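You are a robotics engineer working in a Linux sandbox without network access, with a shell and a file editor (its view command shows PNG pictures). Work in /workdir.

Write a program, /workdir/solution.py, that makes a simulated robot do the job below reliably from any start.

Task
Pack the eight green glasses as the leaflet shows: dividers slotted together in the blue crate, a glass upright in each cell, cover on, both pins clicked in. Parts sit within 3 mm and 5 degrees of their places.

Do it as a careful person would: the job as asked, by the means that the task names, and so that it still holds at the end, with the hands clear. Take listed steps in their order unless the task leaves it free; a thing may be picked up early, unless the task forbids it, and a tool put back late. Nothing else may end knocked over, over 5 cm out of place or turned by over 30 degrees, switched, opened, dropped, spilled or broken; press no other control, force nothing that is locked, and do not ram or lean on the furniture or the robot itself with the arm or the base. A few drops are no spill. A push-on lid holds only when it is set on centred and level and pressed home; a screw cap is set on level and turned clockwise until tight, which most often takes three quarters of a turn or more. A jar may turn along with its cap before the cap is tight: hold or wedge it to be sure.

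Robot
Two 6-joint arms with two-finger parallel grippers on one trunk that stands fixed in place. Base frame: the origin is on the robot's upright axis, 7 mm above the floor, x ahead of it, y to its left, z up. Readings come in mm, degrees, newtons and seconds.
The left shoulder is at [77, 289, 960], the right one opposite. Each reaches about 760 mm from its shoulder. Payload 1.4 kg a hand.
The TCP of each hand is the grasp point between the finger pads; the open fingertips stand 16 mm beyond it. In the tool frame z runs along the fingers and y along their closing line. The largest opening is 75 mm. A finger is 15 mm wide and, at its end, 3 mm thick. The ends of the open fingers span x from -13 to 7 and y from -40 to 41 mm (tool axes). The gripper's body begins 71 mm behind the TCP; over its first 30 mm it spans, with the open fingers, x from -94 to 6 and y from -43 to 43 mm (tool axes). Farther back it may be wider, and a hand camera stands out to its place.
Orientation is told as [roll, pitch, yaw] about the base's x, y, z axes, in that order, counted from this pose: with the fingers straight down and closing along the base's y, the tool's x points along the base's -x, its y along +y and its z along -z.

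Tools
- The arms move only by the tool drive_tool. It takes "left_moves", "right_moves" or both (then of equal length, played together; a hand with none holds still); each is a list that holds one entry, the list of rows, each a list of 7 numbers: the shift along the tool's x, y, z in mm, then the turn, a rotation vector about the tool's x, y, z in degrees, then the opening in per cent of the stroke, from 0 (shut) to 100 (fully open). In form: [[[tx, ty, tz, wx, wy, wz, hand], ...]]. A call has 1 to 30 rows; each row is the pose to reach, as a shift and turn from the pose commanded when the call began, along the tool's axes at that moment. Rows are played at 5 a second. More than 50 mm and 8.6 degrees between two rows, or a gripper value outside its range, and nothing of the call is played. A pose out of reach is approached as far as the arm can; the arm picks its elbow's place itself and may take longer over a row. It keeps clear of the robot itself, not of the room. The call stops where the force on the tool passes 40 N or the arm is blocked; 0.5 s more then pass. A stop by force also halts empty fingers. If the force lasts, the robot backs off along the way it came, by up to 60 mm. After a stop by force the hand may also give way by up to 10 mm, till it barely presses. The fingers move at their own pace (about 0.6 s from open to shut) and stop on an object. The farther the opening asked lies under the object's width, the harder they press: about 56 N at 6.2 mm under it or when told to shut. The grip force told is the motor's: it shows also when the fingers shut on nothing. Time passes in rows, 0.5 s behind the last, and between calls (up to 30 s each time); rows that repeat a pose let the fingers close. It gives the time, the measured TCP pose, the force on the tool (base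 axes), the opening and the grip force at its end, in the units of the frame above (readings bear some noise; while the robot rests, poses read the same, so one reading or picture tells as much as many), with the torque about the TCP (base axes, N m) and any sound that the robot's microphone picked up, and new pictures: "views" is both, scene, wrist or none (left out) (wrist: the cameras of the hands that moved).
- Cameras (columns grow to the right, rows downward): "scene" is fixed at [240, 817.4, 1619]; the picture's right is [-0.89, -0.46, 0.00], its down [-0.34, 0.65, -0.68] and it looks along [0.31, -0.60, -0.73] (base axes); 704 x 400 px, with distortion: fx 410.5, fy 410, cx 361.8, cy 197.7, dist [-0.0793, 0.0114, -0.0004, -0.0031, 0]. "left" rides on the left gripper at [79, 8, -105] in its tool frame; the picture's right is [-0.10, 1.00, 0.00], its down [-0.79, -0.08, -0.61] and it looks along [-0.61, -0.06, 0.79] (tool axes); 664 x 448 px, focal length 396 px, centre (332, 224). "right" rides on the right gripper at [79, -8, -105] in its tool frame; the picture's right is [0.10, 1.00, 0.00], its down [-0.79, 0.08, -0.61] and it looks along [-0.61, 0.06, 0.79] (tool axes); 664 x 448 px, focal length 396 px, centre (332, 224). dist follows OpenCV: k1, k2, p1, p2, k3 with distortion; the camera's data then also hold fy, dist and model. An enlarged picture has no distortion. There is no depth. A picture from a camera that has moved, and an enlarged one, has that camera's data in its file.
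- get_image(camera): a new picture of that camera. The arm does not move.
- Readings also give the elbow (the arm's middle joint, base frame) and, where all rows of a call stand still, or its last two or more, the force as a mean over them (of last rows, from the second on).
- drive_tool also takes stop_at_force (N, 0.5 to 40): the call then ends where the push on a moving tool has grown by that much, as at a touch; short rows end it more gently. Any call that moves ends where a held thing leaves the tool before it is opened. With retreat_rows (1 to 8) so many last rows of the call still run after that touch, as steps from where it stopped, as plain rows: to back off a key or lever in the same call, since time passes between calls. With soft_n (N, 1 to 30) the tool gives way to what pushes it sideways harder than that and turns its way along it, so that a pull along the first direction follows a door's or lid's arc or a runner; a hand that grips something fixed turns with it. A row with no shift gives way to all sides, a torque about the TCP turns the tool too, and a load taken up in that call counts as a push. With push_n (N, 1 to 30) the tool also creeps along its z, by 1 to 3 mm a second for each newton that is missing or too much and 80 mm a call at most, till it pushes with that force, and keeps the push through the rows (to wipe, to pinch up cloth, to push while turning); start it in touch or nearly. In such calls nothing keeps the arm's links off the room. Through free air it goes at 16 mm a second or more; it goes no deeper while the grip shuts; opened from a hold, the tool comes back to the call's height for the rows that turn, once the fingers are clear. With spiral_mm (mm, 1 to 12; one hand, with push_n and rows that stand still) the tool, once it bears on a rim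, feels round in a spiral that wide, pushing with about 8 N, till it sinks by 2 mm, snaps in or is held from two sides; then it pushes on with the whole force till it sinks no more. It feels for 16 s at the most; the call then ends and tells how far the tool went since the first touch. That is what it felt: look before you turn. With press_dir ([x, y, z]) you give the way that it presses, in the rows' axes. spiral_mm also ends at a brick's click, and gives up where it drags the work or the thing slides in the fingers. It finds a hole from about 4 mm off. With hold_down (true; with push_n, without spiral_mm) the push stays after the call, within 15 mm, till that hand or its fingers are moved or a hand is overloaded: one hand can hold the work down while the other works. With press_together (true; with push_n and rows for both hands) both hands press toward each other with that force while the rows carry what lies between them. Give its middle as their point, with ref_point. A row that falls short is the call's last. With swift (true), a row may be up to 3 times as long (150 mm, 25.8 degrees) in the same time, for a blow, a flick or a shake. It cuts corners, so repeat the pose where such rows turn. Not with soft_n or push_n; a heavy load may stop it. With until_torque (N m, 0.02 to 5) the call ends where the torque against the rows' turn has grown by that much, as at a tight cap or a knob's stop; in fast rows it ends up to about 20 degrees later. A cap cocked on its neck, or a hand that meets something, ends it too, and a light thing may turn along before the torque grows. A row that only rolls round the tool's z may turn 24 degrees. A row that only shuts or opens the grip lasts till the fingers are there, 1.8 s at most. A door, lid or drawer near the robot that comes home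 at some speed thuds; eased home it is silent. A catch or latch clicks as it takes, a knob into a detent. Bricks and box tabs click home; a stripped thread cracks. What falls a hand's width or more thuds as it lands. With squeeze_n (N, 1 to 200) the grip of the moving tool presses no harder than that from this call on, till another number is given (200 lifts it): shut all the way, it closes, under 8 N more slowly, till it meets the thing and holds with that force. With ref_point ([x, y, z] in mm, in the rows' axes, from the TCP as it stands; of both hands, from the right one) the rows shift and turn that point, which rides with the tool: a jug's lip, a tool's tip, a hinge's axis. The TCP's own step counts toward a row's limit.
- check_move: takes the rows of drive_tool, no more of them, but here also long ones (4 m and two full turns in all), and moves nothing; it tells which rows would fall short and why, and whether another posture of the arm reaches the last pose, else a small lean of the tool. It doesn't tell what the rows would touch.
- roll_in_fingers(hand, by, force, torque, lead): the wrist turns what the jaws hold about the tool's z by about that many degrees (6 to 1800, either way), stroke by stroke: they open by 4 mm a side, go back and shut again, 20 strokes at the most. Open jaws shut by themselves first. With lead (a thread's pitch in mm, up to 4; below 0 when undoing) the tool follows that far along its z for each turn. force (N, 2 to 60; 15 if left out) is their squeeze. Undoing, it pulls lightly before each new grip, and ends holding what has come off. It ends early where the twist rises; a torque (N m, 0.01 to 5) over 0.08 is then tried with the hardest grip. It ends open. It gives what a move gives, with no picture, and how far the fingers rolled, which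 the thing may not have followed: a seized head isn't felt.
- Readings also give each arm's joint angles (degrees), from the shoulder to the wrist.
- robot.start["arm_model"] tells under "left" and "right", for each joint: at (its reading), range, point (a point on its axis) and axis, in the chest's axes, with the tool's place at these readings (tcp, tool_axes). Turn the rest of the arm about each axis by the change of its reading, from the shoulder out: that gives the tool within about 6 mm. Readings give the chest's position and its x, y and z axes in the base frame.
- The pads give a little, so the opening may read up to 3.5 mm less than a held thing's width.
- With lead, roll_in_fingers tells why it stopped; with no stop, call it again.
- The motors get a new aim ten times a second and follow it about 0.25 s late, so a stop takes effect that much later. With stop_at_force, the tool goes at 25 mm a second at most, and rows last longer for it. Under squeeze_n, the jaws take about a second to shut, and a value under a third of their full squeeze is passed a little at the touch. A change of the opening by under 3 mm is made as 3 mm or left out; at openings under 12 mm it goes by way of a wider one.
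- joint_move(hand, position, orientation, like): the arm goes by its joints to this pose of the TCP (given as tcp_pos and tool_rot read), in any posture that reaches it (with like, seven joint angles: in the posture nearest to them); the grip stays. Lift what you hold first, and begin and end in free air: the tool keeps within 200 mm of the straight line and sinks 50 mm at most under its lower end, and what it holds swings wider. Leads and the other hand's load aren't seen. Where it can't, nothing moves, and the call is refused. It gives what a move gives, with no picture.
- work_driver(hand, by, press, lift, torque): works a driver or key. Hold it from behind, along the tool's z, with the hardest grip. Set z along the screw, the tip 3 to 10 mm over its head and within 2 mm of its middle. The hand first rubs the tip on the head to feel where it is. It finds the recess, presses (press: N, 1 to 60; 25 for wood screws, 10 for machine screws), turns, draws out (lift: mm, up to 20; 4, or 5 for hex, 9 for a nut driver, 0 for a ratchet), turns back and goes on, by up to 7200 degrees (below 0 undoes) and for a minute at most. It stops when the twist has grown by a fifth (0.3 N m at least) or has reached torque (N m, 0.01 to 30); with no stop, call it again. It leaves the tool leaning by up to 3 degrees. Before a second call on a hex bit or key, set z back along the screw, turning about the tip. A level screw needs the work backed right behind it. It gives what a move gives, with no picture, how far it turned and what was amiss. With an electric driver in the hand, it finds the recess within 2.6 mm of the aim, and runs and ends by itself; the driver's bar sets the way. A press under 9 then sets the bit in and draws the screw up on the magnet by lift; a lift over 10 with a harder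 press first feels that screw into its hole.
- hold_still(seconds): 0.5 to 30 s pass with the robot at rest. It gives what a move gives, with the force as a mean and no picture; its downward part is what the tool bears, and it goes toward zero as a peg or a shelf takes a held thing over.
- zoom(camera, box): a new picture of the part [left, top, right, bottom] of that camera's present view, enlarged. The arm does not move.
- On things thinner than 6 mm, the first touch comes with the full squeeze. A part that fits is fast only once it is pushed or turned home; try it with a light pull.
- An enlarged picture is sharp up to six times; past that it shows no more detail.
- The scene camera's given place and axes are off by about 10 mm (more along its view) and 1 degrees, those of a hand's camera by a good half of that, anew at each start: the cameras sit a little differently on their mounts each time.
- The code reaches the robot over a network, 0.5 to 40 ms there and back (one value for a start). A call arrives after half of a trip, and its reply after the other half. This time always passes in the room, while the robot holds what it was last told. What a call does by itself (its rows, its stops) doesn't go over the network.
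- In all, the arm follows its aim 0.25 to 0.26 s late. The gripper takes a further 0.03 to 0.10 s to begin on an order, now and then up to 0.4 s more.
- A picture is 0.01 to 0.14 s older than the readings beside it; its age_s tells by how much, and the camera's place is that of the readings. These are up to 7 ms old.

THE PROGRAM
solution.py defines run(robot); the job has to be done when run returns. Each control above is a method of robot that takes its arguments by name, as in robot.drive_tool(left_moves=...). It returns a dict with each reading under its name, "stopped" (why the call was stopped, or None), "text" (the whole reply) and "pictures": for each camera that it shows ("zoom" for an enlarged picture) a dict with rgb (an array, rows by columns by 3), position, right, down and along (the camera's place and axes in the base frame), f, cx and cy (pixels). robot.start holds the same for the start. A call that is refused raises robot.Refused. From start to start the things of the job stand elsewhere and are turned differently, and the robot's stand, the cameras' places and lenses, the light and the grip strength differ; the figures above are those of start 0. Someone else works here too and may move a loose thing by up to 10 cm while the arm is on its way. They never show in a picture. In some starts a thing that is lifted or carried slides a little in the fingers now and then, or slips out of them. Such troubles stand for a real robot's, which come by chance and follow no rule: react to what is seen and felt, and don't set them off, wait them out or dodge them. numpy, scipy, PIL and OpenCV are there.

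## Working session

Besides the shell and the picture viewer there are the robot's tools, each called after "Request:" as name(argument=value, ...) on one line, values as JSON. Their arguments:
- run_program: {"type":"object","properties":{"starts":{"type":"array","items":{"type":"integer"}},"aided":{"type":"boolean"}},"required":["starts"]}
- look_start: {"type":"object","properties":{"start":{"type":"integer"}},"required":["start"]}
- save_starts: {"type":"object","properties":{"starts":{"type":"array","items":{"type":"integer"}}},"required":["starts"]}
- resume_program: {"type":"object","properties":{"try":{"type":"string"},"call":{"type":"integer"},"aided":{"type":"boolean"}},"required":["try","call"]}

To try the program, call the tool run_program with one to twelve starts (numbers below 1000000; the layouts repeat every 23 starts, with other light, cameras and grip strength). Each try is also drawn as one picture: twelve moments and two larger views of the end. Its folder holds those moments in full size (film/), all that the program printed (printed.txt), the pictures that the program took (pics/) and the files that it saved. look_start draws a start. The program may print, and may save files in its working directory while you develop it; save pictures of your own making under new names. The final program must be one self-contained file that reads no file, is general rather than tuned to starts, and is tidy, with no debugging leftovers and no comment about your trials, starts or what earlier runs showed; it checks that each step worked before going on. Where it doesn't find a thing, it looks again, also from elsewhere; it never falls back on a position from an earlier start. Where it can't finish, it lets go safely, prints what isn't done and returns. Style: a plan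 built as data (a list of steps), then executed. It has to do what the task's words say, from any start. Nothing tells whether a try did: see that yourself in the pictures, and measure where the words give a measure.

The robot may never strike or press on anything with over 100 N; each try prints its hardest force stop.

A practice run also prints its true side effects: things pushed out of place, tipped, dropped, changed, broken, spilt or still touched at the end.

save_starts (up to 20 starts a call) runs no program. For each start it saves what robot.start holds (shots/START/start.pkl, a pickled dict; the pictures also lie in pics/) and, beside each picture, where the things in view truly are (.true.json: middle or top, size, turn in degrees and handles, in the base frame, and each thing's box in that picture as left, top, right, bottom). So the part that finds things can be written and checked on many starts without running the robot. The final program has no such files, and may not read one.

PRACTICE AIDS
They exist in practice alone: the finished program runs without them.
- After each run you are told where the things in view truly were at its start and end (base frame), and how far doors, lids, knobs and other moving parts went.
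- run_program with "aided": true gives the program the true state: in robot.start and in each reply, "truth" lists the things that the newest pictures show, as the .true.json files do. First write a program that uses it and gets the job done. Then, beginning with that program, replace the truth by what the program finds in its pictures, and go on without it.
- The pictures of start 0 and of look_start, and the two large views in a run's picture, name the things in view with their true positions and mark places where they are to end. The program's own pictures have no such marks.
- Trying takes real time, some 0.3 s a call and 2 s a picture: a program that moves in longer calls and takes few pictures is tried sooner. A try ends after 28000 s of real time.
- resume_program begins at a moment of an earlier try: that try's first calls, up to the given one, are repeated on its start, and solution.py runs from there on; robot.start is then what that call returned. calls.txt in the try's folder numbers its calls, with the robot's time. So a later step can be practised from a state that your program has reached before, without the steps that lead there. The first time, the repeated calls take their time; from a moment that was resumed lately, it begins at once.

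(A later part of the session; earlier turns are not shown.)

```bash
cd /workdir && cat src/e_find.py src/b_things.py
```

```text
# ---------------------------------------------------------------- finding things

class Grid:
    """Level cells over the reach of the arms."""

    def __init__(self, cell):
        self.cell, self.corner = cell, np.array([100.0, -900.0])
        self.xy = np.stack(np.meshgrid(np.arange(100, 920, cell), np.arange(-900, 900, cell), indexing='ij'), -1)

    def level(self, height):
        return np.concatenate([self.xy, np.full(self.xy.shape[:2] + (1,), height)], -1).astype(np.float32)

    def at(self, values, points):
        cells = (np.asarray(points)[..., :2] - self.corner) / self.cell
        return sample(values.astype(np.float32), cells[..., ::-1])

    def flatten(self, picture, image, height):
        """The image as it would lie on a level plane, and where that plane is seen."""
        local = inverse(picture.eye)
        lens = np.array([[picture.focal, 0, picture.centre[0]], [0, picture.focal, picture.centre[1]], [0, 0, 1]])
        warp = lens @ np.c_[local[:3, 1] * self.cell, local[:3, 0] * self.cell, apply(local, [*self.corner, height])]
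        flat, seen = (cv2.warpPerspective(np.float32(source), warp, self.xy.shape[1::-1],
                                          flags=cv2.WARP_INVERSE_MAP | cv2.INTER_LINEAR)
                      for source in (image, picture.clear))
        seen *= apply(local, self.level(height))[..., 2] > 0
        return flat * seen, seen


COARSE, FINE = Grid(4.0), Grid(2.0)


def best_fit(fits, enough):
    """The best of these fits, or the first that is good enough."""
    best = None
    for found in fits:
        if best is None or found.share > best.share:
            best = found
        if best.share > enough:
            break
    return best


def find_crate(picture, table, shape, slack):
    """The best fit of the crate; `slack` is how many degrees the camera may be off."""
    blue, seen = COARSE.flatten(picture, mask(picture, 'blue'), table + 30)
    votes = blue - 0.4 * seen
    spots = np.stack(np.meshgrid(*[np.arange(-50, 51) * COARSE.cell] * 2, indexing='ij'), -1)
    guesses = []
    for yaw in range(0, 180, 6):
        beyond = (abs(spots @ turn((0, 0, yaw))[:2, :2]) - [CRATE_LENGTH, CRATE_WIDTH]).max(-1)
        score = cv2.filter2D(votes, -1, np.float32(2 * (beyond < 0)) - (beyond < 16), borderType=cv2.BORDER_CONSTANT)
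        best = np.unravel_index(score.argmax(), score.shape)
        guesses.append((score[best], shift(*COARSE.xy[best], table) @ spin(z=yaw)))
    score, guess = max(guesses, key=lambda pair: pair[0])
    if score < 400:
        return None
    toward = unit(picture.eye[:3, 3] - guess[:3, 3])
    freedom = (40, 40, 40, slack, slack, 10)
    starts = (pose(nearer * toward) @ guess @ shift(along) @ spin(z=yaw)
              for yaw, nearer, along in itertools.product((0, -5, 5), (0, -22, 22), (0, -18, 18)))
    found = best_fit((fit([picture], shape, guess, freedom, (20, 14, 10, 7, 5, 3.5, 2.5, 2.5), start)
                      for start in starts), 0.86)
    return found if found.share > 0.72 and found.count > 90 else None


def footprint(picture, image, heights):
    """The cells over which the image is set at all these heights, as far as they are seen."""
    layers = [FINE.flatten(picture, image, height) for height in heights]
    return (np.all([(flat > 0.5) | (seen < 0.9) for flat, seen in layers], 0)
            & (np.sum([flat > 0.5 for flat, _ in layers], 0) > len(heights) / 2)).astype(np.uint8)


def patches(cells, least):
    """Middle, heading, length and width of each patch of at least this many cells."""
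    count, labels, sizes, _ = cv2.connectedComponentsWithStats(cells)
    for label in range(1, count):
        if sizes[label, cv2.CC_STAT_AREA] >= least:
            middle, (a, b), angle = cv2.minAreaRect(np.float32(FINE.xy[labels == label]))
            yield middle, angle if a > b else angle + 90, max(a, b), min(a, b)


def find_dividers(kind, picture, table):
    yellow = cv2.dilate(mask(picture, 'yellow'), np.ones((3, 3)))
    cells = cv2.dilate(footprint(picture, yellow, table + BOARD + np.array([12, 24, 36])), np.ones((5, 5)))
    length = 2 * kind.hull[:, 0].max()
    for middle, yaw, seen, _ in patches(cells, 120):
        if 0.55 * length < seen < length + 45:
            guess = shift(*middle, table + BOARD) @ spin(z=yaw)
            yield best_fit((fit([picture], kind.shape, guess @ shift(side * (seen - 8 - length) / 2),
                                (10, 8, 3, 1.5, 0.7, 4)) for side in (0, -1, 1)), 0.85)


def find_covers(kind, picture, table, rolls=(0,), pitches=(0,)):
    cells = footprint(picture, mask(picture, 'blue'), table + BOARD + np.array([47, 53, 59]))
    turns = [spin(z=yaw) for yaw in (0, -5, 5)] + [spin(y=pitch) @ spin(x=roll) for pitch in pitches for roll in rolls][1:]
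    for middle, yaw, length, width in patches(cells, 60):
        if 45 < length < 100 and width < 36:
            handle = shift(*middle, table + BOARD + 53) @ spin(z=yaw)
            found = best_fit((fit([picture], placed(kind.shape, shift(z=-53)), handle @ off, (8, 8, 6, 4, 3, 6),
                                  (16, 11, 7, 4, 2.5)) for off in turns), 0.8)
            yield found._replace(frame=found.frame @ shift(z=-53))


def find_glasses(kind, picture, table):
    outlines, _ = cv2.findContours(cv2.morphologyEx(mask(picture, 'green'), cv2.MORPH_CLOSE, np.ones((9, 9))),
                                   cv2.RETR_EXTERNAL, cv2.CHAIN_APPROX_SIMPLE)
    green = cv2.drawContours(np.zeros_like(picture.clear), outlines, -1, 1, -1)
    tint = picture.colours(np.stack(np.meshgrid(*map(np.arange, green.shape[::-1])), -1))[..., 3]
    ridge = cv2.GaussianBlur(np.clip(cv2.morphologyEx(cv2.GaussianBlur(tint, (0, 0), 0.8), cv2.MORPH_TOPHAT,
                                                      np.ones((7, 7))) / 14 - 0.3, 0, 1), (0, 0), 1.5)
    depth = cv2.GaussianBlur(cv2.distanceTransform(footprint(picture, green, table + np.array([20, 40, 60])),
                                                   cv2.DIST_L2, 5), (0, 0), 1.5) * FINE.cell
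    leans = [shift(z=33 + lift) for lift in (BOARD, 0)]
    leans += [shift(z=38) @ spin(z=way) @ spin(y=lean) for lean in (11, 22) for way in range(0, 360, 30)]
    leans = np.array(leans) @ shift(z=-33)
    rims, bodies = (np.array([apply(lean, points) for lean in leans]) for points in (GLASS_RIM.points, ring([(10, 15)])))
    for cell in np.argwhere((depth > 10) & (depth >= ndimage.maximum_filter(depth, 19))):
        feet = lattice(*box(20, 20, 0, 0), 2) + [*FINE.xy[tuple(cell)], table]
        score = sum(weight * sample(image, picture.project(points + feet[:, None, None])).mean(2)
                    for weight, image, points in ((1, ridge, rims), (0.2, green, bodies)))
        picks = [score[:, :2].max(0).argmax(), *2 + np.argsort(-score[:, 2:].max(0))]
        fits = ((k > 1, fit([picture], kind.shape, pose(feet[score[:, k].argmax()]) @ leans[k],
                            (7, 7, 3, 8, 8, 1) if k > 1 else (5, 5, 4, 1, 1, 1), (6, 4, 2.5, 2.5))) for k in picks)
        yield best_fit((found._replace(share=found.share - 0.03 * leaning) for leaning, found in fits), 0.8)


PIN_CORE = ring([(2, 2), (9, 2), (40, 9)])


def find_pins(kind, picture, table):
    red = cv2.morphologyEx(mask(picture, 'red'), cv2.MORPH_OPEN, np.ones((3, 3))) * picture.clear
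    count, _, sizes, centres = cv2.connectedComponentsWithStats(red)
    for area, ray in zip(sizes[1:, cv2.CC_STAT_AREA], picture.rays(centres[1:])):
        def place(height):
            return picture.eye[:3, 3] + ray * (table + height - picture.eye[2, 3]) / ray[2]

        scale = picture.focal / np.linalg.norm(place(20) - picture.eye[:3, 3])
        if ray[2] < -0.3 and 200 < area / scale ** 2 < 1500:
            lying = [pose(place(15)) @ spin(z=way) @ spin(y=87) for way in range(0, 360, 12)]
            lying.sort(key=lambda guess: -sample(red, picture.project(apply(guess @ shift(z=-27), PIN_CORE))).mean())
            guesses = [(guess, (4, 5, 5, 10, 2, 1), [spin(y=slant) for slant in (-18, 18)]) for guess in lying[:2]]
            guesses.append((pose(place(31)), (5, 5, 5, 2, 2, 1), []))
            found = best_fit((refit(picture, placed(kind.shape, shift(z=-27)), guess, 5, *rest)
                              for guess, *rest in guesses), 0.95)
            yield found._replace(frame=found.frame @ shift(z=-27))


def find_holders(kind, picture, table):
    """The holder shows by its two holes, each of them dark or with a pin standing in it."""
    bright, seen = FINE.flatten(picture, cv2.log(cv2.GaussianBlur(as_float(picture).max(-1), (0, 0), 1) + 10),
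                                table + BOARD + HOLDER_SIZE[2])
    dark = cv2.morphologyEx(bright, cv2.MORPH_BLACKHAT, np.ones((8, 8))) * (seen > 0.99) > 0.3
    holes = [middle for middle, _, length, width in patches(np.uint8(dark), 6) if length < 12 and width > 3.5]
    holes += [pin.frame[:2, 3] for pin in find_pins(PIN, picture, table) if tilt(pin.frame) < 20]
    for a, b in itertools.combinations(np.array(holes), 2):
        if abs(np.linalg.norm(b - a) - 2 * HOLDER_HOLE) < 5:
            guess = shift(*(a + b) / 2, table + BOARD) @ spin(z=math.degrees(math.atan2(*(b - a)[::-1])))
            yield fit([picture], kind.shape, guess, (3, 3, 2, 1, 1, 3), (5, 3, 2.5))


FINDERS = {LONG: find_dividers, SHORT: find_dividers, COVER: find_covers, GLASS: find_glasses, PIN: find_pins,
           HOLDER: find_holders}


def stances(kind):
    """Ways in which a fallen thing may rest, by slant and heading, and how unusual each slant is."""
    if kind.round:
        slants = [(spin(y=lean), lean not in (0, 87, 180)) for lean in (0, 25, 45, 60, 75, 87, 100, 120, 150, 180)]
    else:
        slants = [(spin(y=pitch) @ spin(x=roll), bool(pitch) + bool(roll % 90))
                  for pitch in (0, 10, 22, 40) for roll in range(0, 360 if pitch else 181, 15)]
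    ways = np.array([spin(z=way) for way in range(0, 360, 10 if kind.round else 4)])
    return np.array([ways @ slant for slant, _ in slants]), np.array([[odd] for _, odd in slants])


def match_outline(kind, picture, table, outline):
    """The frames of the thing's middle at which it best fills this outline."""
    turns, odd = stances(kind)
    points = kind.hull if kind.round else corners(*kind.bulk[0])
    points = (points - kind.middle) @ turns[..., :3, :3].swapaxes(2, 3)
    ways, eye = circle(0, 1, 1, ANY, 16).points[:, :2].T, picture.eye[:3, 3]
    extent = (outline @ ways).max(0)
    costs, places = [], []
    for level in (0, BOARD, 22, 36, 49, 63, 77):
        pixels = np.tile(ways @ extent / 8, turns.shape[:2] + (1,))
        for _ in range(2):
            rays = picture.rays(pixels)
            place = eye + rays * (table + level - points[..., 2:].min(2) - eye[2]) / np.minimum(rays[..., 2:], -0.2)
            lack = extent - (picture.project(points + place[:, :, None]) @ ways).max(2)
            pixels += lack @ ways.T / 8
        costs.append(np.mean(np.where(lack > 0, lack, -0.5 * lack), -1) * (1 + 0.15 * odd) + 0.3 * odd)
        places.append(place)
    levels, costs = np.argmin(costs, 0), np.min(costs, 0)
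    picks = [(slant, costs[slant].argmin() - back) for slant in np.argsort(costs.min(1))[:8]
             for back in (0, turns.shape[1] // 2)]
    return [pose(places[levels[pick]][pick]) @ turns[pick] for pick in picks]


def find_fallen(kind, picture, table):
    """Finds a thing also where it has fallen over or rests on something."""
    slants = [(0, 14, -14, 28, -28, 42, -42), (0, 8, -8, 16, -16)] if kind is COVER else []
    for level in (0, -BOARD, 20, 40, 66) if kind in (GLASS, COVER) else (0,):
        yield from FINDERS[kind](kind, picture, table + level, *slants)
    patch = cv2.morphologyEx(mask(picture, kind.colour) * picture.clear, cv2.MORPH_OPEN, np.ones((3, 3)))
    outlines, _ = cv2.findContours(cv2.morphologyEx(patch, cv2.MORPH_CLOSE, np.ones((19, 19))),
                                   cv2.RETR_EXTERNAL, cv2.CHAIN_APPROX_SIMPLE)
    for outline in sorted(outlines, key=cv2.contourArea)[-4:]:
        if cv2.contourArea(outline) > 400 and kind is not COVER:
            found = best_fit((refit(picture, kind.centred(guess), guess, 5, (5, 5, 5, 5, 5, 5))
                              for guess in match_outline(kind, picture, table, outline[:, 0])), 0.97)
            yield found._replace(frame=found.frame @ pose(-kind.middle), share=found.share - 0.08)


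def find(kind, pictures, table, known=(), finder=None):
    """The things of this kind that the pictures show besides the known ones, the surest first."""
    scored = []
    for picture in pictures:
        for found in (finder or FINDERS[kind])(kind, picture, table):
            seen = picture.sees(apply(found.frame, kind.hull)).mean()
            if found.share > 0.55 and found.count > 24 and seen > 0.45:
                scored.append((found.share + 0.5 * seen, found.frame))
    things = [thing for thing in known if FINDERS.get(thing.kind) is FINDERS[kind]]
    for _, frame in sorted(scored, key=lambda pair: -pair[0]):
        thing = Thing(kind, frame)
        if not any(other.contains(thing.middle) for other in things):
            things.append(thing)
    return [thing for thing in things if thing not in known]

# ---------------------------------------------------------------- kinds of things

SPARE = 7.0  # how much wider than the thing the fingers open where room is short


def grips(places, leans):
    """Tool poses on a thing: at these (x, z) places, closing along its y and leaning camera-down about that line."""
    return np.array([shift(x, 0, z) @ spin(y=-lean) @ pose(axes=FINGERS_DOWN) for x, z in places for lean in leans])


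def bite(tools, depth):
    """The same grips, drawn back till the fingertips reach `depth` under each place."""
    lowest = (tools[:, 2, :3] @ FINGER_BACK.T).min(1)
    return np.array([tool @ shift(z=(depth + low) / -tool[2, 2]) for tool, low in zip(tools, lowest)])


def ring(levels, count=8):
    return np.concatenate([circle(UP * z, radius, 1, ANY, count).points for z, radius in levels])


def lattice(low, high, step=34.0):
    return np.array(list(itertools.product(*(np.linspace(a, b, 1 + math.ceil((b - a) / step))
                                             for a, b in zip(low, high)))))


@dataclass(eq=False)
class Kind:
    """What a sort of thing looks like, how much room it takes and how it is handled."""
    name: str
    count: int
    shape: object
    bulk: list
    colour: str
    grips: object = ()
    widths: object = 0.0  # between the fingers, for each grip
    qualms: object = 0.0  # how much worse than the best each grip is
    weight: float = 0.0
    entry: float = 0.0  # how far over its seat it meets the seat's rim
    lift: float = 0.0  # how far it goes straight up and down
    aside: float = 0.0  # how far from its plane a camera has to be to see it well
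    play: tuple = (2.5, 2.5, 1, 0.7, 0.7, 0.7)  # how it can be shifted and turned in its seat
    perches: tuple = ()  # how it can be stuck over its seat
    round: bool = False
    seated: object = None  # what shows of it in its seat, where that is not all of it
    opaque: object = None  # the corners of what can't be seen through, where that is not all of it

    def __post_init__(self):
        self.hull = np.concatenate([ring([(low[2], high[0]), (high[2], high[0])], 12) if self.round
                                    else lattice(low, high) for low, high in self.bulk])
        self.opaque = self.hull if self.opaque is None else self.opaque
        self.seated = self.seated or self.shape
        self.middle = (self.hull.min(0) + self.hull.max(0)) / 2
        self.twins = np.array([spin(z=angle) for angle in range(0, 360, 10 if self.round else 180)])
        self.holds = self.twins[:, None] @ np.reshape(self.grips, (-1, 4, 4))
        self.widths, self.qualms = (np.broadcast_to(values, len(self.grips)) for values in (self.widths, self.qualms))

    def centred(self, frame):
        """What shows of a thing that is turned like this frame, as a shape about its middle."""
        return placed(GLASS_PATCH if self is GLASS and tilt(frame) > 35 else self.shape, pose(-self.middle))


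def divider(name, count, half, slots, slots_up, offsets):
    places = [(x, DIVIDER_HEIGHT - 8) for x in offsets]
    deep, shallow = (bite(grips(places, range(-30, 41, 5)), depth) for depth in (14, 8))
    tools = np.r_[deep, shallow]
    qualms = 0.2 * (tools[:, 0, 3] / 30) ** 2 + np.repeat([0, 0.7], len(deep))
    return Kind(name, count, divider_shape(half, slots, slots_up), [box(half, 1.5, 0, DIVIDER_HEIGHT)], 'yellow', tools,
                widths=3, qualms=qualms, weight=half / 300, entry=CRATE_TOP - FLOOR, lift=66, aside=64,
                play=(0.3, 0.6, 3, 0.1, 2, 0.4), perches=[shift(z=height) for height in (5, 12, 20, 28)],
                seated=divider_top(half))


def glass_grips():
    """The grips, their width and their qualms. The last ones are for a glass that has fallen over."""
    usual = grips([(0, GLASS_HEIGHT - 8)], range(-55, 81, 5))
    others = np.r_[grips([(0, 20), (0, 46)], (75, 90, 105, -75, -90, -105)), grips([(0, 12)], (130, 150, -130))]
    return np.r_[usual, others] @ shift(1.5, 0, -3.5), [48.5] * len(usual) + list(44.5 + others[:, 2, 3] / 13), \
        [0] * len(usual) + [2] * len(others)


def pin_grips():
    """The grips, their widths and their qualms. The last ones free a pin that lies hemmed in."""
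    across = (75, 90, 105, -75, -90, -105)
    groups = [(grips([(0, 29)], (15, 30, 40, 46, 50, 55, 60, 125, -125, *across)), 21, 0),
              (grips([(0, 39)], (-56, -62, -68)), 21, 0), (grips([(0, 39)], (-45, -50)), 21, 0.5),
              (grips([(0, 29)], (0, -15)), 21, 0.8),  # the head hides the tip from the camera
              (grips([(0, 19), (0, 39)], across), 20.5, 1.5), (grips([(0, 7)], across[3:]), 7.9, 2),
              ([shift(z=PIN_LENGTH / 2) @ spin(x=way) for way in (90, -90)], PIN_LENGTH, 2)]
    tools, widths, qualms = zip(*((tool @ shift(1, 0, -9.5), *rest) for tools, *rest in groups for tool in tools))
    return np.array(tools), widths, qualms


LONG = divider('long divider', 1, LONG_HALF, (PITCH, 0, -PITCH), True, (-38, -28, 26, 36))
SHORT = divider('short divider', 3, SHORT_HALF, (0,), False, (-36, -28, -20))
GLASS = Kind('glass', 8, glass_shape, [box(GLASS_RADIUS, GLASS_RADIUS, 0, GLASS_HEIGHT)], 'green', *glass_grips(),
             weight=1.6, entry=CRATE_TOP - FLOOR, lift=85, play=(4, 4, 0.2, 0.2, 0.2, 0.01), round=True,
             seated=lambda eye: GLASS_RIM)
COVER = Kind('cover', 1, cover_shape(),
             [box(COVER_LENGTH, COVER_WIDTH, 0, COVER_HEIGHT), box(CRATE_LENGTH, TAB_WIDTH, 0, TAB),
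              box(HANDLE_LENGTH, 7, COVER_HEIGHT, HANDLE_TOP)], 'blue',
             bite(grips([(0, HANDLE_TOP - 10)], range(-30, 46, 5)), 9),
             widths=14, weight=2.0, entry=CRATE_TOP - LEDGE, lift=55, play=(3, 3, 3, 2, 2, 1),
             perches=[shift(z=10)] + [shift(z=5) @ spin(2 * x, y) for x, y, _ in ring([(0, 2.1)], 4)],
             opaque=corners(*box(HANDLE_LENGTH, 7, COVER_HEIGHT, HANDLE_TOP)))
PIN = Kind('pin', 2, Turned(PIN_PROFILE, RED), [box(10.5, 10.5, PIN_SHAFT, PIN_LENGTH), box(4, 4, 0, PIN_SHAFT)],
           'red', *pin_grips(), weight=0.1, entry=PIN_SHAFT, lift=62, play=(1, 1, 4, 3, 3, 0.01),
           perches=[shift(z=5), shift(z=10)] + [shift(z=9) @ pose(axes=turn(lean)) for lean in ring([(0, 13)])],
           round=True, seated=Turned(PIN_PROFILE[3:], RED))
PIN_HEAD = Kind('pin', 0, PIN.shape, PIN.bulk, 'red', grips([(0, PIN_LENGTH)], range(-35, 56, 5)) @ shift(z=-16),
                widths=-SPARE, lift=30, round=True)
CRATE = Kind('crate', 1, EMPTY_CRATE, [box(CRATE_BODY, CRATE_WIDTH, 0, FLOOR), *EMPTY_CRATE.blocks], 'blue',
             shift(y=(INNER_WIDTH + CRATE_WIDTH) / 2) @ bite(grips([(-40, 38), (24, 38)], range(-20, 41, 10)), 24),
             widths=10.5, weight=4.4, lift=25)
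HOLDER = Kind('pin holder', 1, holder_shape(), [box(*HOLDER_SIZE[:2], 0, HOLDER_SIZE[2])], 'white')
SEATS = {  # where the parts go, in the crate's frame
    LONG: [shift(z=FLOOR)],
    SHORT: [shift(k * PITCH, 0, FLOOR) @ spin(z=90) for k in (-1, 0, 1)],
    GLASS: [shift(x, y, FLOOR) for x in (-96, -32, 32, 96) for y in (-30, 30)],
    COVER: [shift(z=LEDGE)],
    PIN: [shift(x, 0, LEDGE + TAB - PIN_SHAFT) for x in (-HOLE, HOLE)],
}


class Thing:
    def __init__(self, kind, frame):
        if kind.round:
            frame = frame @ spin(z=math.degrees(math.atan2(frame[2, 1], frame[2, 0])))  # its y is level
        self.kind, self.frame = kind, frame
        self.seat = None  # its pose in the crate's frame, once it is there
        self.leeway = 2.3  # how far it may be seen off its seat before it is put in anew
        self.clicked = False
        self.looks = 0  # each close look at it is from another side
        self.qualms = 0.0  # about the ways of taking it that have failed

    @property
    def middle(self):
        return apply(self.frame, self.kind.middle)

    @property
    def hull(self):
        return apply(self.frame, self.kind.hull)

    def best_side(self, place):
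        """The direction from which it is best seen by an arm that stands at this place."""
        return UP + self.frame[:3, 1] * np.sign(self.frame[:3, 1] @ (place - self.middle)) * self.kind.aside / 120

    def shun(self, hold):
        alike = np.linalg.norm((self.kind.holds - hold) * [1, 1, 1, 0.04], axis=(2, 3)) < 0.7
        self.qualms = self.qualms + 1.5 * alike

    def is_at(self, other):
        return self.kind is other.kind and np.linalg.norm(self.middle - other.middle) < 18

    def is_in(self, seat):
        return self.seat is not None and np.allclose(self.seat[:3, 3], seat[:3, 3])

    def contains(self, point):
        size = np.maximum(self.kind.hull.max(0) - self.kind.middle, 14) * 1.1
        return (abs(apply(inverse(self.frame), point) - self.kind.middle) < size).all()
```

```bash
cd /workdir && cat src/c_vision.py && cat tools/t_gl.py && cat tools/fin.py && cat tools/gl.py
```

```text
# ---------------------------------------------------------------- pictures

Fit = namedtuple('Fit', 'frame share count spread')


class Picture:
    """A white-balanced picture from a hand's camera, whose pose in the room is `eye`."""

    def __init__(self, data, eye, gains):
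        self.rgb = np.asarray(data['rgb'])
        self.focal, self.centre = data['f'], np.array([data['cx'], data['cy']]) - 0.5
        self.eye, self.gains = eye, np.float32(gains)
        self.clear = np.zeros(self.rgb.shape[:2], np.uint8)
        self.clear[3:-3, 3:-3] = 1

    def project(self, points):
        seen = apply(inverse(self.eye), points)
        return seen[..., :2] / np.maximum(seen[..., 2:], 5.0) * self.focal + self.centre

    def rays(self, pixels):
        flat = (np.asarray(pixels, float) - self.centre) / self.focal
        return unit(np.concatenate([flat, np.ones_like(flat[..., :1])], -1) @ self.eye[:3, :3].T)

    def hide(self, hulls, margin=5):
        """Marks what lies behind these convex bodies as not seen."""
        for hull in hulls:
            outline = cv2.convexHull(np.round(self.project(hull)).astype(np.int32))
            cv2.fillConvexPoly(self.clear, outline, 0)
            cv2.polylines(self.clear, [outline], True, 0, 2 * margin)

    def without(self, hulls):
        other = copy.copy(self)
        other.clear = self.clear.copy()
        other.hide(hulls)
        return other

    def scale(self, point):
        """Pixels to a millimetre at this point."""
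        return self.focal / max(np.linalg.norm(point - self.eye[:3, 3]), 60)

    def sees(self, points):
        return sample(self.clear, self.project(points), cv2.INTER_NEAREST) > 0

    def colours(self, pixels):
        """Red, green, blue and the glasses' tint at these pixels."""
        rgb = sample(as_float(self), pixels)
        red, green, blue = np.moveaxis(np.log(rgb + 10), -1, 0)
        return np.concatenate([rgb, 200 * np.clip(green - np.maximum(red, (red + blue) / 2), 0, 1)[..., None]], -1)


@lru_cache(maxsize=6)
def as_float(picture):
    return picture.rgb * picture.gains


@lru_cache(maxsize=40)
def mask(picture, colour):
    """Where the picture has this colour."""
    red, green, blue = cv2.split(cv2.log(cv2.GaussianBlur(as_float(picture), (0, 0), 0.8) + 10))
    if colour == 'blue':
        found = (blue - red > 0.33) & (blue - green > 0.13)
    elif colour == 'yellow':
        found = (green - blue > 0.36) & (red - green > -0.09) & (red - green < 0.45)
    elif colour == 'red':
        found = (red - green > 0.5) & (green - blue < 0.3)
    elif colour == 'teal':
        found = (green - red > 0.3) & (green - blue < 0.35 * (green - red)) & (blue - green < 0.1)
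    else:
        found = (green - red > 0.1) & (green - (red + blue) / 2 > 0.09) & (green - blue > 0.35 * (green - red))
    return found.astype(np.uint8)


def sample(image, pixels, how=cv2.INTER_LINEAR):
    pixels = np.asarray(pixels, np.float32)
    if not pixels.size:
        return np.zeros(pixels.shape[:-1] + image.shape[2:], image.dtype)
    rows = pixels.reshape(len(pixels) if pixels.ndim > 2 else 1, -1, 2)
    return cv2.remap(image, rows, None, how).reshape(pixels.shape[:-1] + image.shape[2:])


def seek_edges(picture, shape, frame, reach):
    """Looks across each visible edge of the shape for that edge in the picture.

    Gives the points whose edge was found, its pixel, normal and cue there, and how many were sought.
    """
    edges = shape(apply(inverse(frame), picture.eye[:3, 3]))
    edges = keep(edges, picture.sees(apply(frame, edges.points)))
    if len(edges.cue) < 4:
        return None
    pixels = picture.project(apply(frame, edges.points))
    along = unit(picture.project(apply(frame, edges.points + 0.1 * edges.along)) - pixels)
    normal = along[:, ::-1] * [-1, 1]
    normal[((picture.project(apply(frame, edges.points + 0.1 * edges.side)) - pixels) * normal).sum(1) < 0] *= -1
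    rim = int(np.clip(3.6 * picture.focal / np.linalg.norm(apply(frame, edges.points[0]) - picture.eye[:3, 3]), 4, 14))
    offsets = np.arange(-round(2 * reach) - rim, round(2 * reach) + rim + 1) / 2
    spots = pixels[:, None] + normal[:, None] * offsets[:, None]
    profile = sum(picture.colours(spots + k * along[:, None]) for k in (-1.2, 0, 1.2)) / 3

    level = profile[..., :3].mean((1, 2), keepdims=True) + 1
    profile[..., :3] = (profile[..., :3] / level) ** 2.2 * level / 2.2  # blur is even only in linear light

    def moved(by):
        return profile[:, rim + by:profile.shape[1] - rim + by]

    step = moved(2) - moved(-2)
    strength = np.einsum('nmc,nc->nm', step, CUE_WEIGHTS[edges.cue])
    strength[edges.cue == ANY] = np.linalg.norm(step[edges.cue == ANY, :, :3], axis=2)
    if RIM in edges.cue:
        core = np.mean([moved(k) for k in range(-(rim // 3), rim // 3 + 1)], 0)
        strength[edges.cue == RIM] = (core - (moved(rim) + moved(-rim)) / 2)[edges.cue == RIM, :, 3]
    offsets = offsets[rim:-rim]
    middle = strength[:, 1:-1]
    peaks = (middle >= strength[:, :-2]) & (middle > strength[:, 2:]) & (middle > 7)
    merit = np.sqrt(np.where(peaks, middle, 0)) * np.exp(-0.5 * (offsets[1:-1] / reach) ** 2)
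    outside = np.einsum('nmc,nc->nm', moved(-4), CUE_WEIGHTS[edges.cue] * (edges.cue == YELLOW)[:, None])
    merit /= 1 + (np.maximum(outside[:, 1:-1], 0) / 15) ** 2
    found = np.flatnonzero(peaks.any(1))
    best = merit[found].argmax(1) + 1
    before, top, after = (strength[found, best + k] for k in (-1, 0, 1))
    offset = offsets[best] + 0.25 * (before - after) / (before - 2 * top + after)
    return (edges.points[found], pixels[found] + normal[found] * offset[:, None], normal[found],
            edges.cue[found], len(pixels))


def nudge(change):
    return pose(change[:3], turn(change[3:]))


def difference(frame, other):
    """Shift and turn that lead from one frame to the other, in the first one's axes."""
    step = inverse(frame) @ other
    return np.r_[step[:3, 3], np.degrees(cv2.Rodrigues(step[:3, :3])[0].ravel())]


def misfit(picture, frame, points, pixels, normal):
    """How far the edges lie from where they were found, and how that changes with the frame."""
    local = inverse(picture.eye) @ frame
    seen = apply(local, points)
    scale = picture.focal / seen[:, 2:]
    error = ((pixels - seen[:, :2] * scale - picture.centre) * normal).sum(1)
    slope = np.c_[normal, -(normal * seen[:, :2]).sum(1) / seen[:, 2]] * scale @ local[:3, :3]
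    return error, np.c_[slope, np.radians(np.cross(points, slope))]


def fit(pictures, shape, guess, freedom, reaches=(12, 7, 4, 2.5), start=None):
    """Moves the shape onto its edges in the pictures; `freedom` is how far the guess may be off."""
    frame = guess if start is None else start
    prior = np.diag(1 / np.square([*freedom, 0.25]))  # the last unknown is how far edges bleed, in pixels
    for reach in reaches:
        found = [(p, seek_edges(p, shape, frame, reach)) for p in pictures]
        found = [(p, edges) for p, edges in found if edges]
        if not found:
            return Fit(guess, 0.0, 0, np.linalg.inv(prior)[:6, :6])
        signed, bleed = np.concatenate([edges[3] != ANY for _, edges in found]), 0.0
        for _ in range(4):
            error, slope = map(np.concatenate, zip(*(misfit(p, frame, *edges[:3]) for p, edges in found)))
            slope, left = np.c_[slope, signed], error - bleed * signed
            weighted = slope.T / (1 + (3 * left / reach) ** 2) ** 2 * (2.5 / reach) ** 2
            spread = np.linalg.inv(weighted @ slope + prior)
            *change, bleed = spread @ (weighted @ error - prior @ np.r_[difference(guess, frame), 0])
            frame = frame @ nudge(change)
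    count = int((abs(left) < 0.4 * reach).sum())
    return Fit(frame, count / sum(edges[4] for _, edges in found), count, spread[:6, :6])


def refit(picture, shape, guess, slack, freedom, jumps=(), margin=0.06):
    """Fits a shape whose edges may be `slack` mm from the guess; a jump away from it has to gain by the margin."""
    reach = max(slack * picture.scale(guess[:3, 3]), 4)
    reaches = np.geomspace(reach, 2.5, 2 + int(2 * math.log(reach / 2.5)))
    first = fit([picture], shape, guess, freedom, reaches)
    others = [fit([picture], shape, guess @ jump, freedom, reaches) for jump in jumps if first.share < 0.97 - margin]
    better = [other for other in others if other.share > first.share + margin and other.count > first.count]
    return max(better, key=lambda found: found.share, default=first)
"""t_gl.py KIND runs: detection rate of loose things in logged pictures"""
from lib import *
kind,name={'g':(GLASS,'dessert'),'p':(PIN,'locking'),'l':(LONG,'long div'),'s':(SHORT,'short div'),'c':(COVER,'cover')}[sys.argv[1]]
N=[];miss=[];false=[];t0=time.process_time();cnt=0
for run in sorted(sum((glob.glob(f'/workdir/runs/{a}*') for a in sys.argv[2:]),[])):
    R=Run(run); n0=min(R.D['states']); B=state(R,n0).bench
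    c=[t for d in R.P if d['n']<=n0 for t in d['truth'] if 'blue glass' in t['name']][-1]
    M=B.crate.frame@inverse(facing(pose((*c['centre'][:2],c['foot_top_z'][0]),turn((0,0,c['yaw']))),B.crate.frame)); fitted={f[0] for f in R.D['fits']}; seen=set()
    for k,d in enumerate(R.P):
        key=tuple((d['eye'][:3,3]/40).round())
        if k<22 or k in fitted or d['held'] or key in seen: continue
        seen.add(key); p=R.pic(k); cr=[t['centre'] for t in d['truth'] if 'blue glass' in t['name']]
        A=[(apply(M,t['centre']),t) for t in d['truth'] if name in t['name']]
        T=[(x,t) for x,t in A if p.sees(apply(pose(x)@spin(z=t['yaw']),kind.hull-kind.middle)).mean()>.95 and not(cr and np.linalg.norm(np.subtract(cr[0],t['centre']))<(160 if kind is PIN else 112))]
        if not T: continue
        F=find(kind,[p],B.table); cnt+=1
        for x,t in T:
            ok=any(np.linalg.norm(f.middle-x)<16 and abs(tilt(f.frame)-t['tilt'])<7 for f in F); near=np.linalg.norm(x-p.eye[:3,3])<300; N.append((ok,near,t['tilt']>3))
            if not ok and near: miss.append('%s:%d(%d)'%(run.split('start')[1],k,t['tilt']))
        false+=['%s:%d'%(run.split('start')[1],k) for f in F if all(np.linalg.norm(f.middle-x)>22 for x,t in A)]
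N=np.array(N)
for near in(1,0):
    for tl in(0,1): m=(N[:,1]==near)&(N[:,2]==tl); print('near',near,'tilted',tl,N[m,0].sum(),'/',m.sum(),end=' | ')
print('\nmiss',*miss,'\nfalse',*false,'cpu/pic %.2f'%((time.process_time()-t0)/cnt))
"""fin.py NNN: true misses of the parts (mm sideways/height/tilt) as last seen"""
from lib import *
import re
NAMES={LONG:'long div',SHORT:'short div',GLASS:'dessert',COVER:'cover',PIN:'pin'}
for run in sorted(sum((glob.glob(f'/workdir/runs/{a}*') for a in sys.argv[1:]),[]),key=lambda d:int(re.findall(r'start(\d+)',d)[0])):
    P=pickle.load(open(run+'/dev.pkl','rb'))['pics']; out=[]; C=np.eye(4); res={}
    for d in P:
        T=d['truth'] or []; c=[t for t in T if 'blue glass' in t['name']]
        if not c: continue
        c=c[0]; C=facing(pose((*c['centre'][:2],c['foot_top_z'][0]),turn((0,0,c['yaw']))),C)
        for k,n in NAMES.items():
            for i,s in enumerate(SEATS[k]):
                for t in T:
                    v=apply(inverse(C),(*t['centre'][:2],t['foot_top_z'][0]))-s[:3,3] if n in t['name'] and 'holder' not in t['name'] and 'centre' in t else np.ones(3)*99
                    if np.linalg.norm(v)<20: res[k.name,i]=(np.hypot(*v[:2]),v[2],t['tilt'])
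    for k in NAMES:
        r=[v for (n,i),v in res.items() if n==k.name]
        out.append(k.name[:2]+('' if len(r)==k.count else '(%d!)'%len(r))+' '+' '.join('%.1f/%d/%d'%tuple(v) for v in (r if k is PIN else [np.max(r,0)] if r else [])))
    print(run.split('/')[-1],' | '.join(out))
from lib import *
import re
A=[]
for run in sorted(sum((glob.glob(f'/workdir/runs/{a}*') for a in sys.argv[1:]),[])):
    R=Run(run); out=[]; seen=None
    for l in open(run+'/out.txt'):
        m=re.search(r'TAKE (\w+) (\w+).*lean (\d+)',l)
        if m: kind=m[2]; lean=int(m[3])
        m=re.search(r'p(\d+)\] offer -> True',l)
        if m: ko=int(m[1])
        m=re.search(r'fit seat_seen .*\[(.*)\]',l)
        if m: seen=np.array(m[1].split(),float)[:2]
        m=re.search(r'\[(\d+) .*insert -> TRUE \[array\(\[(.*?)\]',l)
        if m and kind=='glass':
            v=np.array(m[2].split(','),float)[:3]; C=state(R,int(m[1])).bench.crate.frame; F=R.P[ko]['tool']@R.P[ko]['hold']
            A.append([lean,*(F[:3,:3].T@C[:3,:3]@v)[:2],*seen])
A=np.array(A)
for lo,hi in ((0,8),(8,18),(18,28),(28,90)):
    m=(A[:,0]>=lo)&(A[:,0]<hi)
    if m.any(): print('lean',lo,m.sum(),'true',np.median(A[m,1:3],0),A[m,1:3].std(0),'seen',np.median(A[m,3:],0),A[m,3:].std(0))
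print('seen-true',(A[:,3:]-A[:,1:3]).mean(0),(A[:,3:]-A[:,1:3]).std(0))
```

```bash
cd /workdir && python3 tools/gl.py 027 025 026 2>&1 | tail -8; python3 tools/fin.py 027 025; ls runs | tr '\n' ' '
```

```text
lean 0 43 true [-0.4  -0.19] [0.82 1.03] seen [-0.3  0.1] [0.68 0.81]
lean 8 73 true [0.09 0.05] [1.23 0.82] seen [0.3 0.1] [1.09 0.77]
lean 18 65 true [-0.31  0.23] [2.13 0.89] seen [-0.1  0.1] [1.98 0.73]
lean 28 44 true [-0.27  0.25] [2.44 0.91] seen [-0.35 -0.05] [2.35 0.86]
seen-true [ 0.06 -0.11] [0.54 0.57]
025_start0 lo 1.0/0/0 | sh 1.0/0/0 | gl 2.5/0/0 | co 1.4/0/0 | pi 0.8/1/1 2.0/0/3
025_start2 lo 0.0/0/0 | sh 0.6/0/0 | gl 2.6/0/0 | co 1.0/0/0 | pi 0.3/1/1 0.7/0/1
025_start3 lo 0.0/0/0 | sh 1.2/0/0 | gl 2.1/0/0 | co 0.0/0/0 | pi 2.0/0/0 0.2/0/2
025_start4 lo 0.0/0/0 | sh 1.0/0/0 | gl 3.1/0/0 | co 0.0/0/0 | pi 0.4/0/1 1.8/0/3
025_start5 lo 0.0/0/0 | sh 1.0/0/0 | gl 2.2/0/0 | co 1.0/0/0 | pi 0.7/0/0 1.1/0/2
025_start6 lo 0.0/0/0 | sh 1.5/0/0 | gl 2.9/0/0 | co 1.0/0/0 | pi 1.2/1/0 1.2/0/0
025_start10 lo 0.0/0/0 | sh 0.4/0/0 | gl 2.6/0/0 | co 0.0/0/0 | pi 1.0/1/1 1.3/0/1
027_start11 lo 0.0/0/0 | sh 0.3/0/0 | gl 2.8/0/0 | co(0!)  | pi(0!) 
025_start11 lo 0.0/0/0 | sh 0.8/0/0 | gl(7!) 2.3/0/0 | co(0!)  | pi(0!) 
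027_start13 lo 0.0/0/0 | sh 1.1/0/0 | gl 3.4/0/0 | co 0.0/0/0 | pi 0.6/0/1 1.1/0/2
027_start18 lo 0.0/0/0 | sh 1.1/0/0 | gl 1.7/0/0 | co 1.0/0/0 | pi 0.8/1/1 1.0/0/2
027_start26 lo 1.0/0/0 | sh 1.0/0/0 | gl 5.7/0/0 | co 4.0/0/4 | pi 1.5/6/4 0.6/4/4
027_start29 lo 0.0/0/0 | sh 1.4/0/0 | gl 2.1/0/0 | co 1.4/0/0 | pi 0.9/0/2 5.5/9/14
027_start37 lo 1.0/0/0 | sh 1.0/0/0 | gl 2.9/0/0 | co 0.0/0/0 | pi 0.3/1/1 0.8/0/1
027_start39 lo 0.0/0/0 | sh 0.9/0/0 | gl 2.6/0/0 | co 0.0/0/0 | pi 0.1/0/1 1.3/0/1
027_start46 lo(0!)  | sh(0!)  | gl(0!)  | co(0!)  | pi(0!) 
002_start0 004_start0 005_start10 005_start19 005_start2 005_start3 006_start3 007_start3 008_start2 009_start1 009_start11 009_start13 009_start14 009_start15 009_start4 009_start6 009_start7 010_start2 011_start3 012_start8 013_start3 014_start2 014_start3 014_start4 014_start8 015_start10 015_start2 015_start3 016_start0 016_start10 016_start12 016_start14 016_start2 016_start3 016_start4 016_start5 017_start0 017_start1 017_start2 017_start3 017_start4 017_start5 017_start6 017_start7 017_start8 017_start9 018_start9 019_start0 019_start10 019_start12 019_start14 019_start2 019_start3 019_start4 019_start5 020_start1 020_start11 020_start13 020_start16 020_start6 020_start7 020_start8 020_start9 021_start23 021_start25 021_start28 021_start33 021_start38 021_start40 021_start41 021_start42 022_start25 022_start40 023_start1 023_start15 023_start6 023_start7 024_start1 024_start15 024_start6 025_start0 025_start10 025_start11 025_start2 025_start3 025_start4 025_start5 025_start6 026_start10 026_start11 026_start12 026_start13 026_start14 026_start16 026_start17 026_start18 026_start19 027_start11 027_start13 027_start18 027_start26 027_start29 027_start37 027_start39 027_start46 030_start37 031_start29 032_start26 033_start11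 034_start29 035_start26 036_start37 037_start29 038_start26 
```

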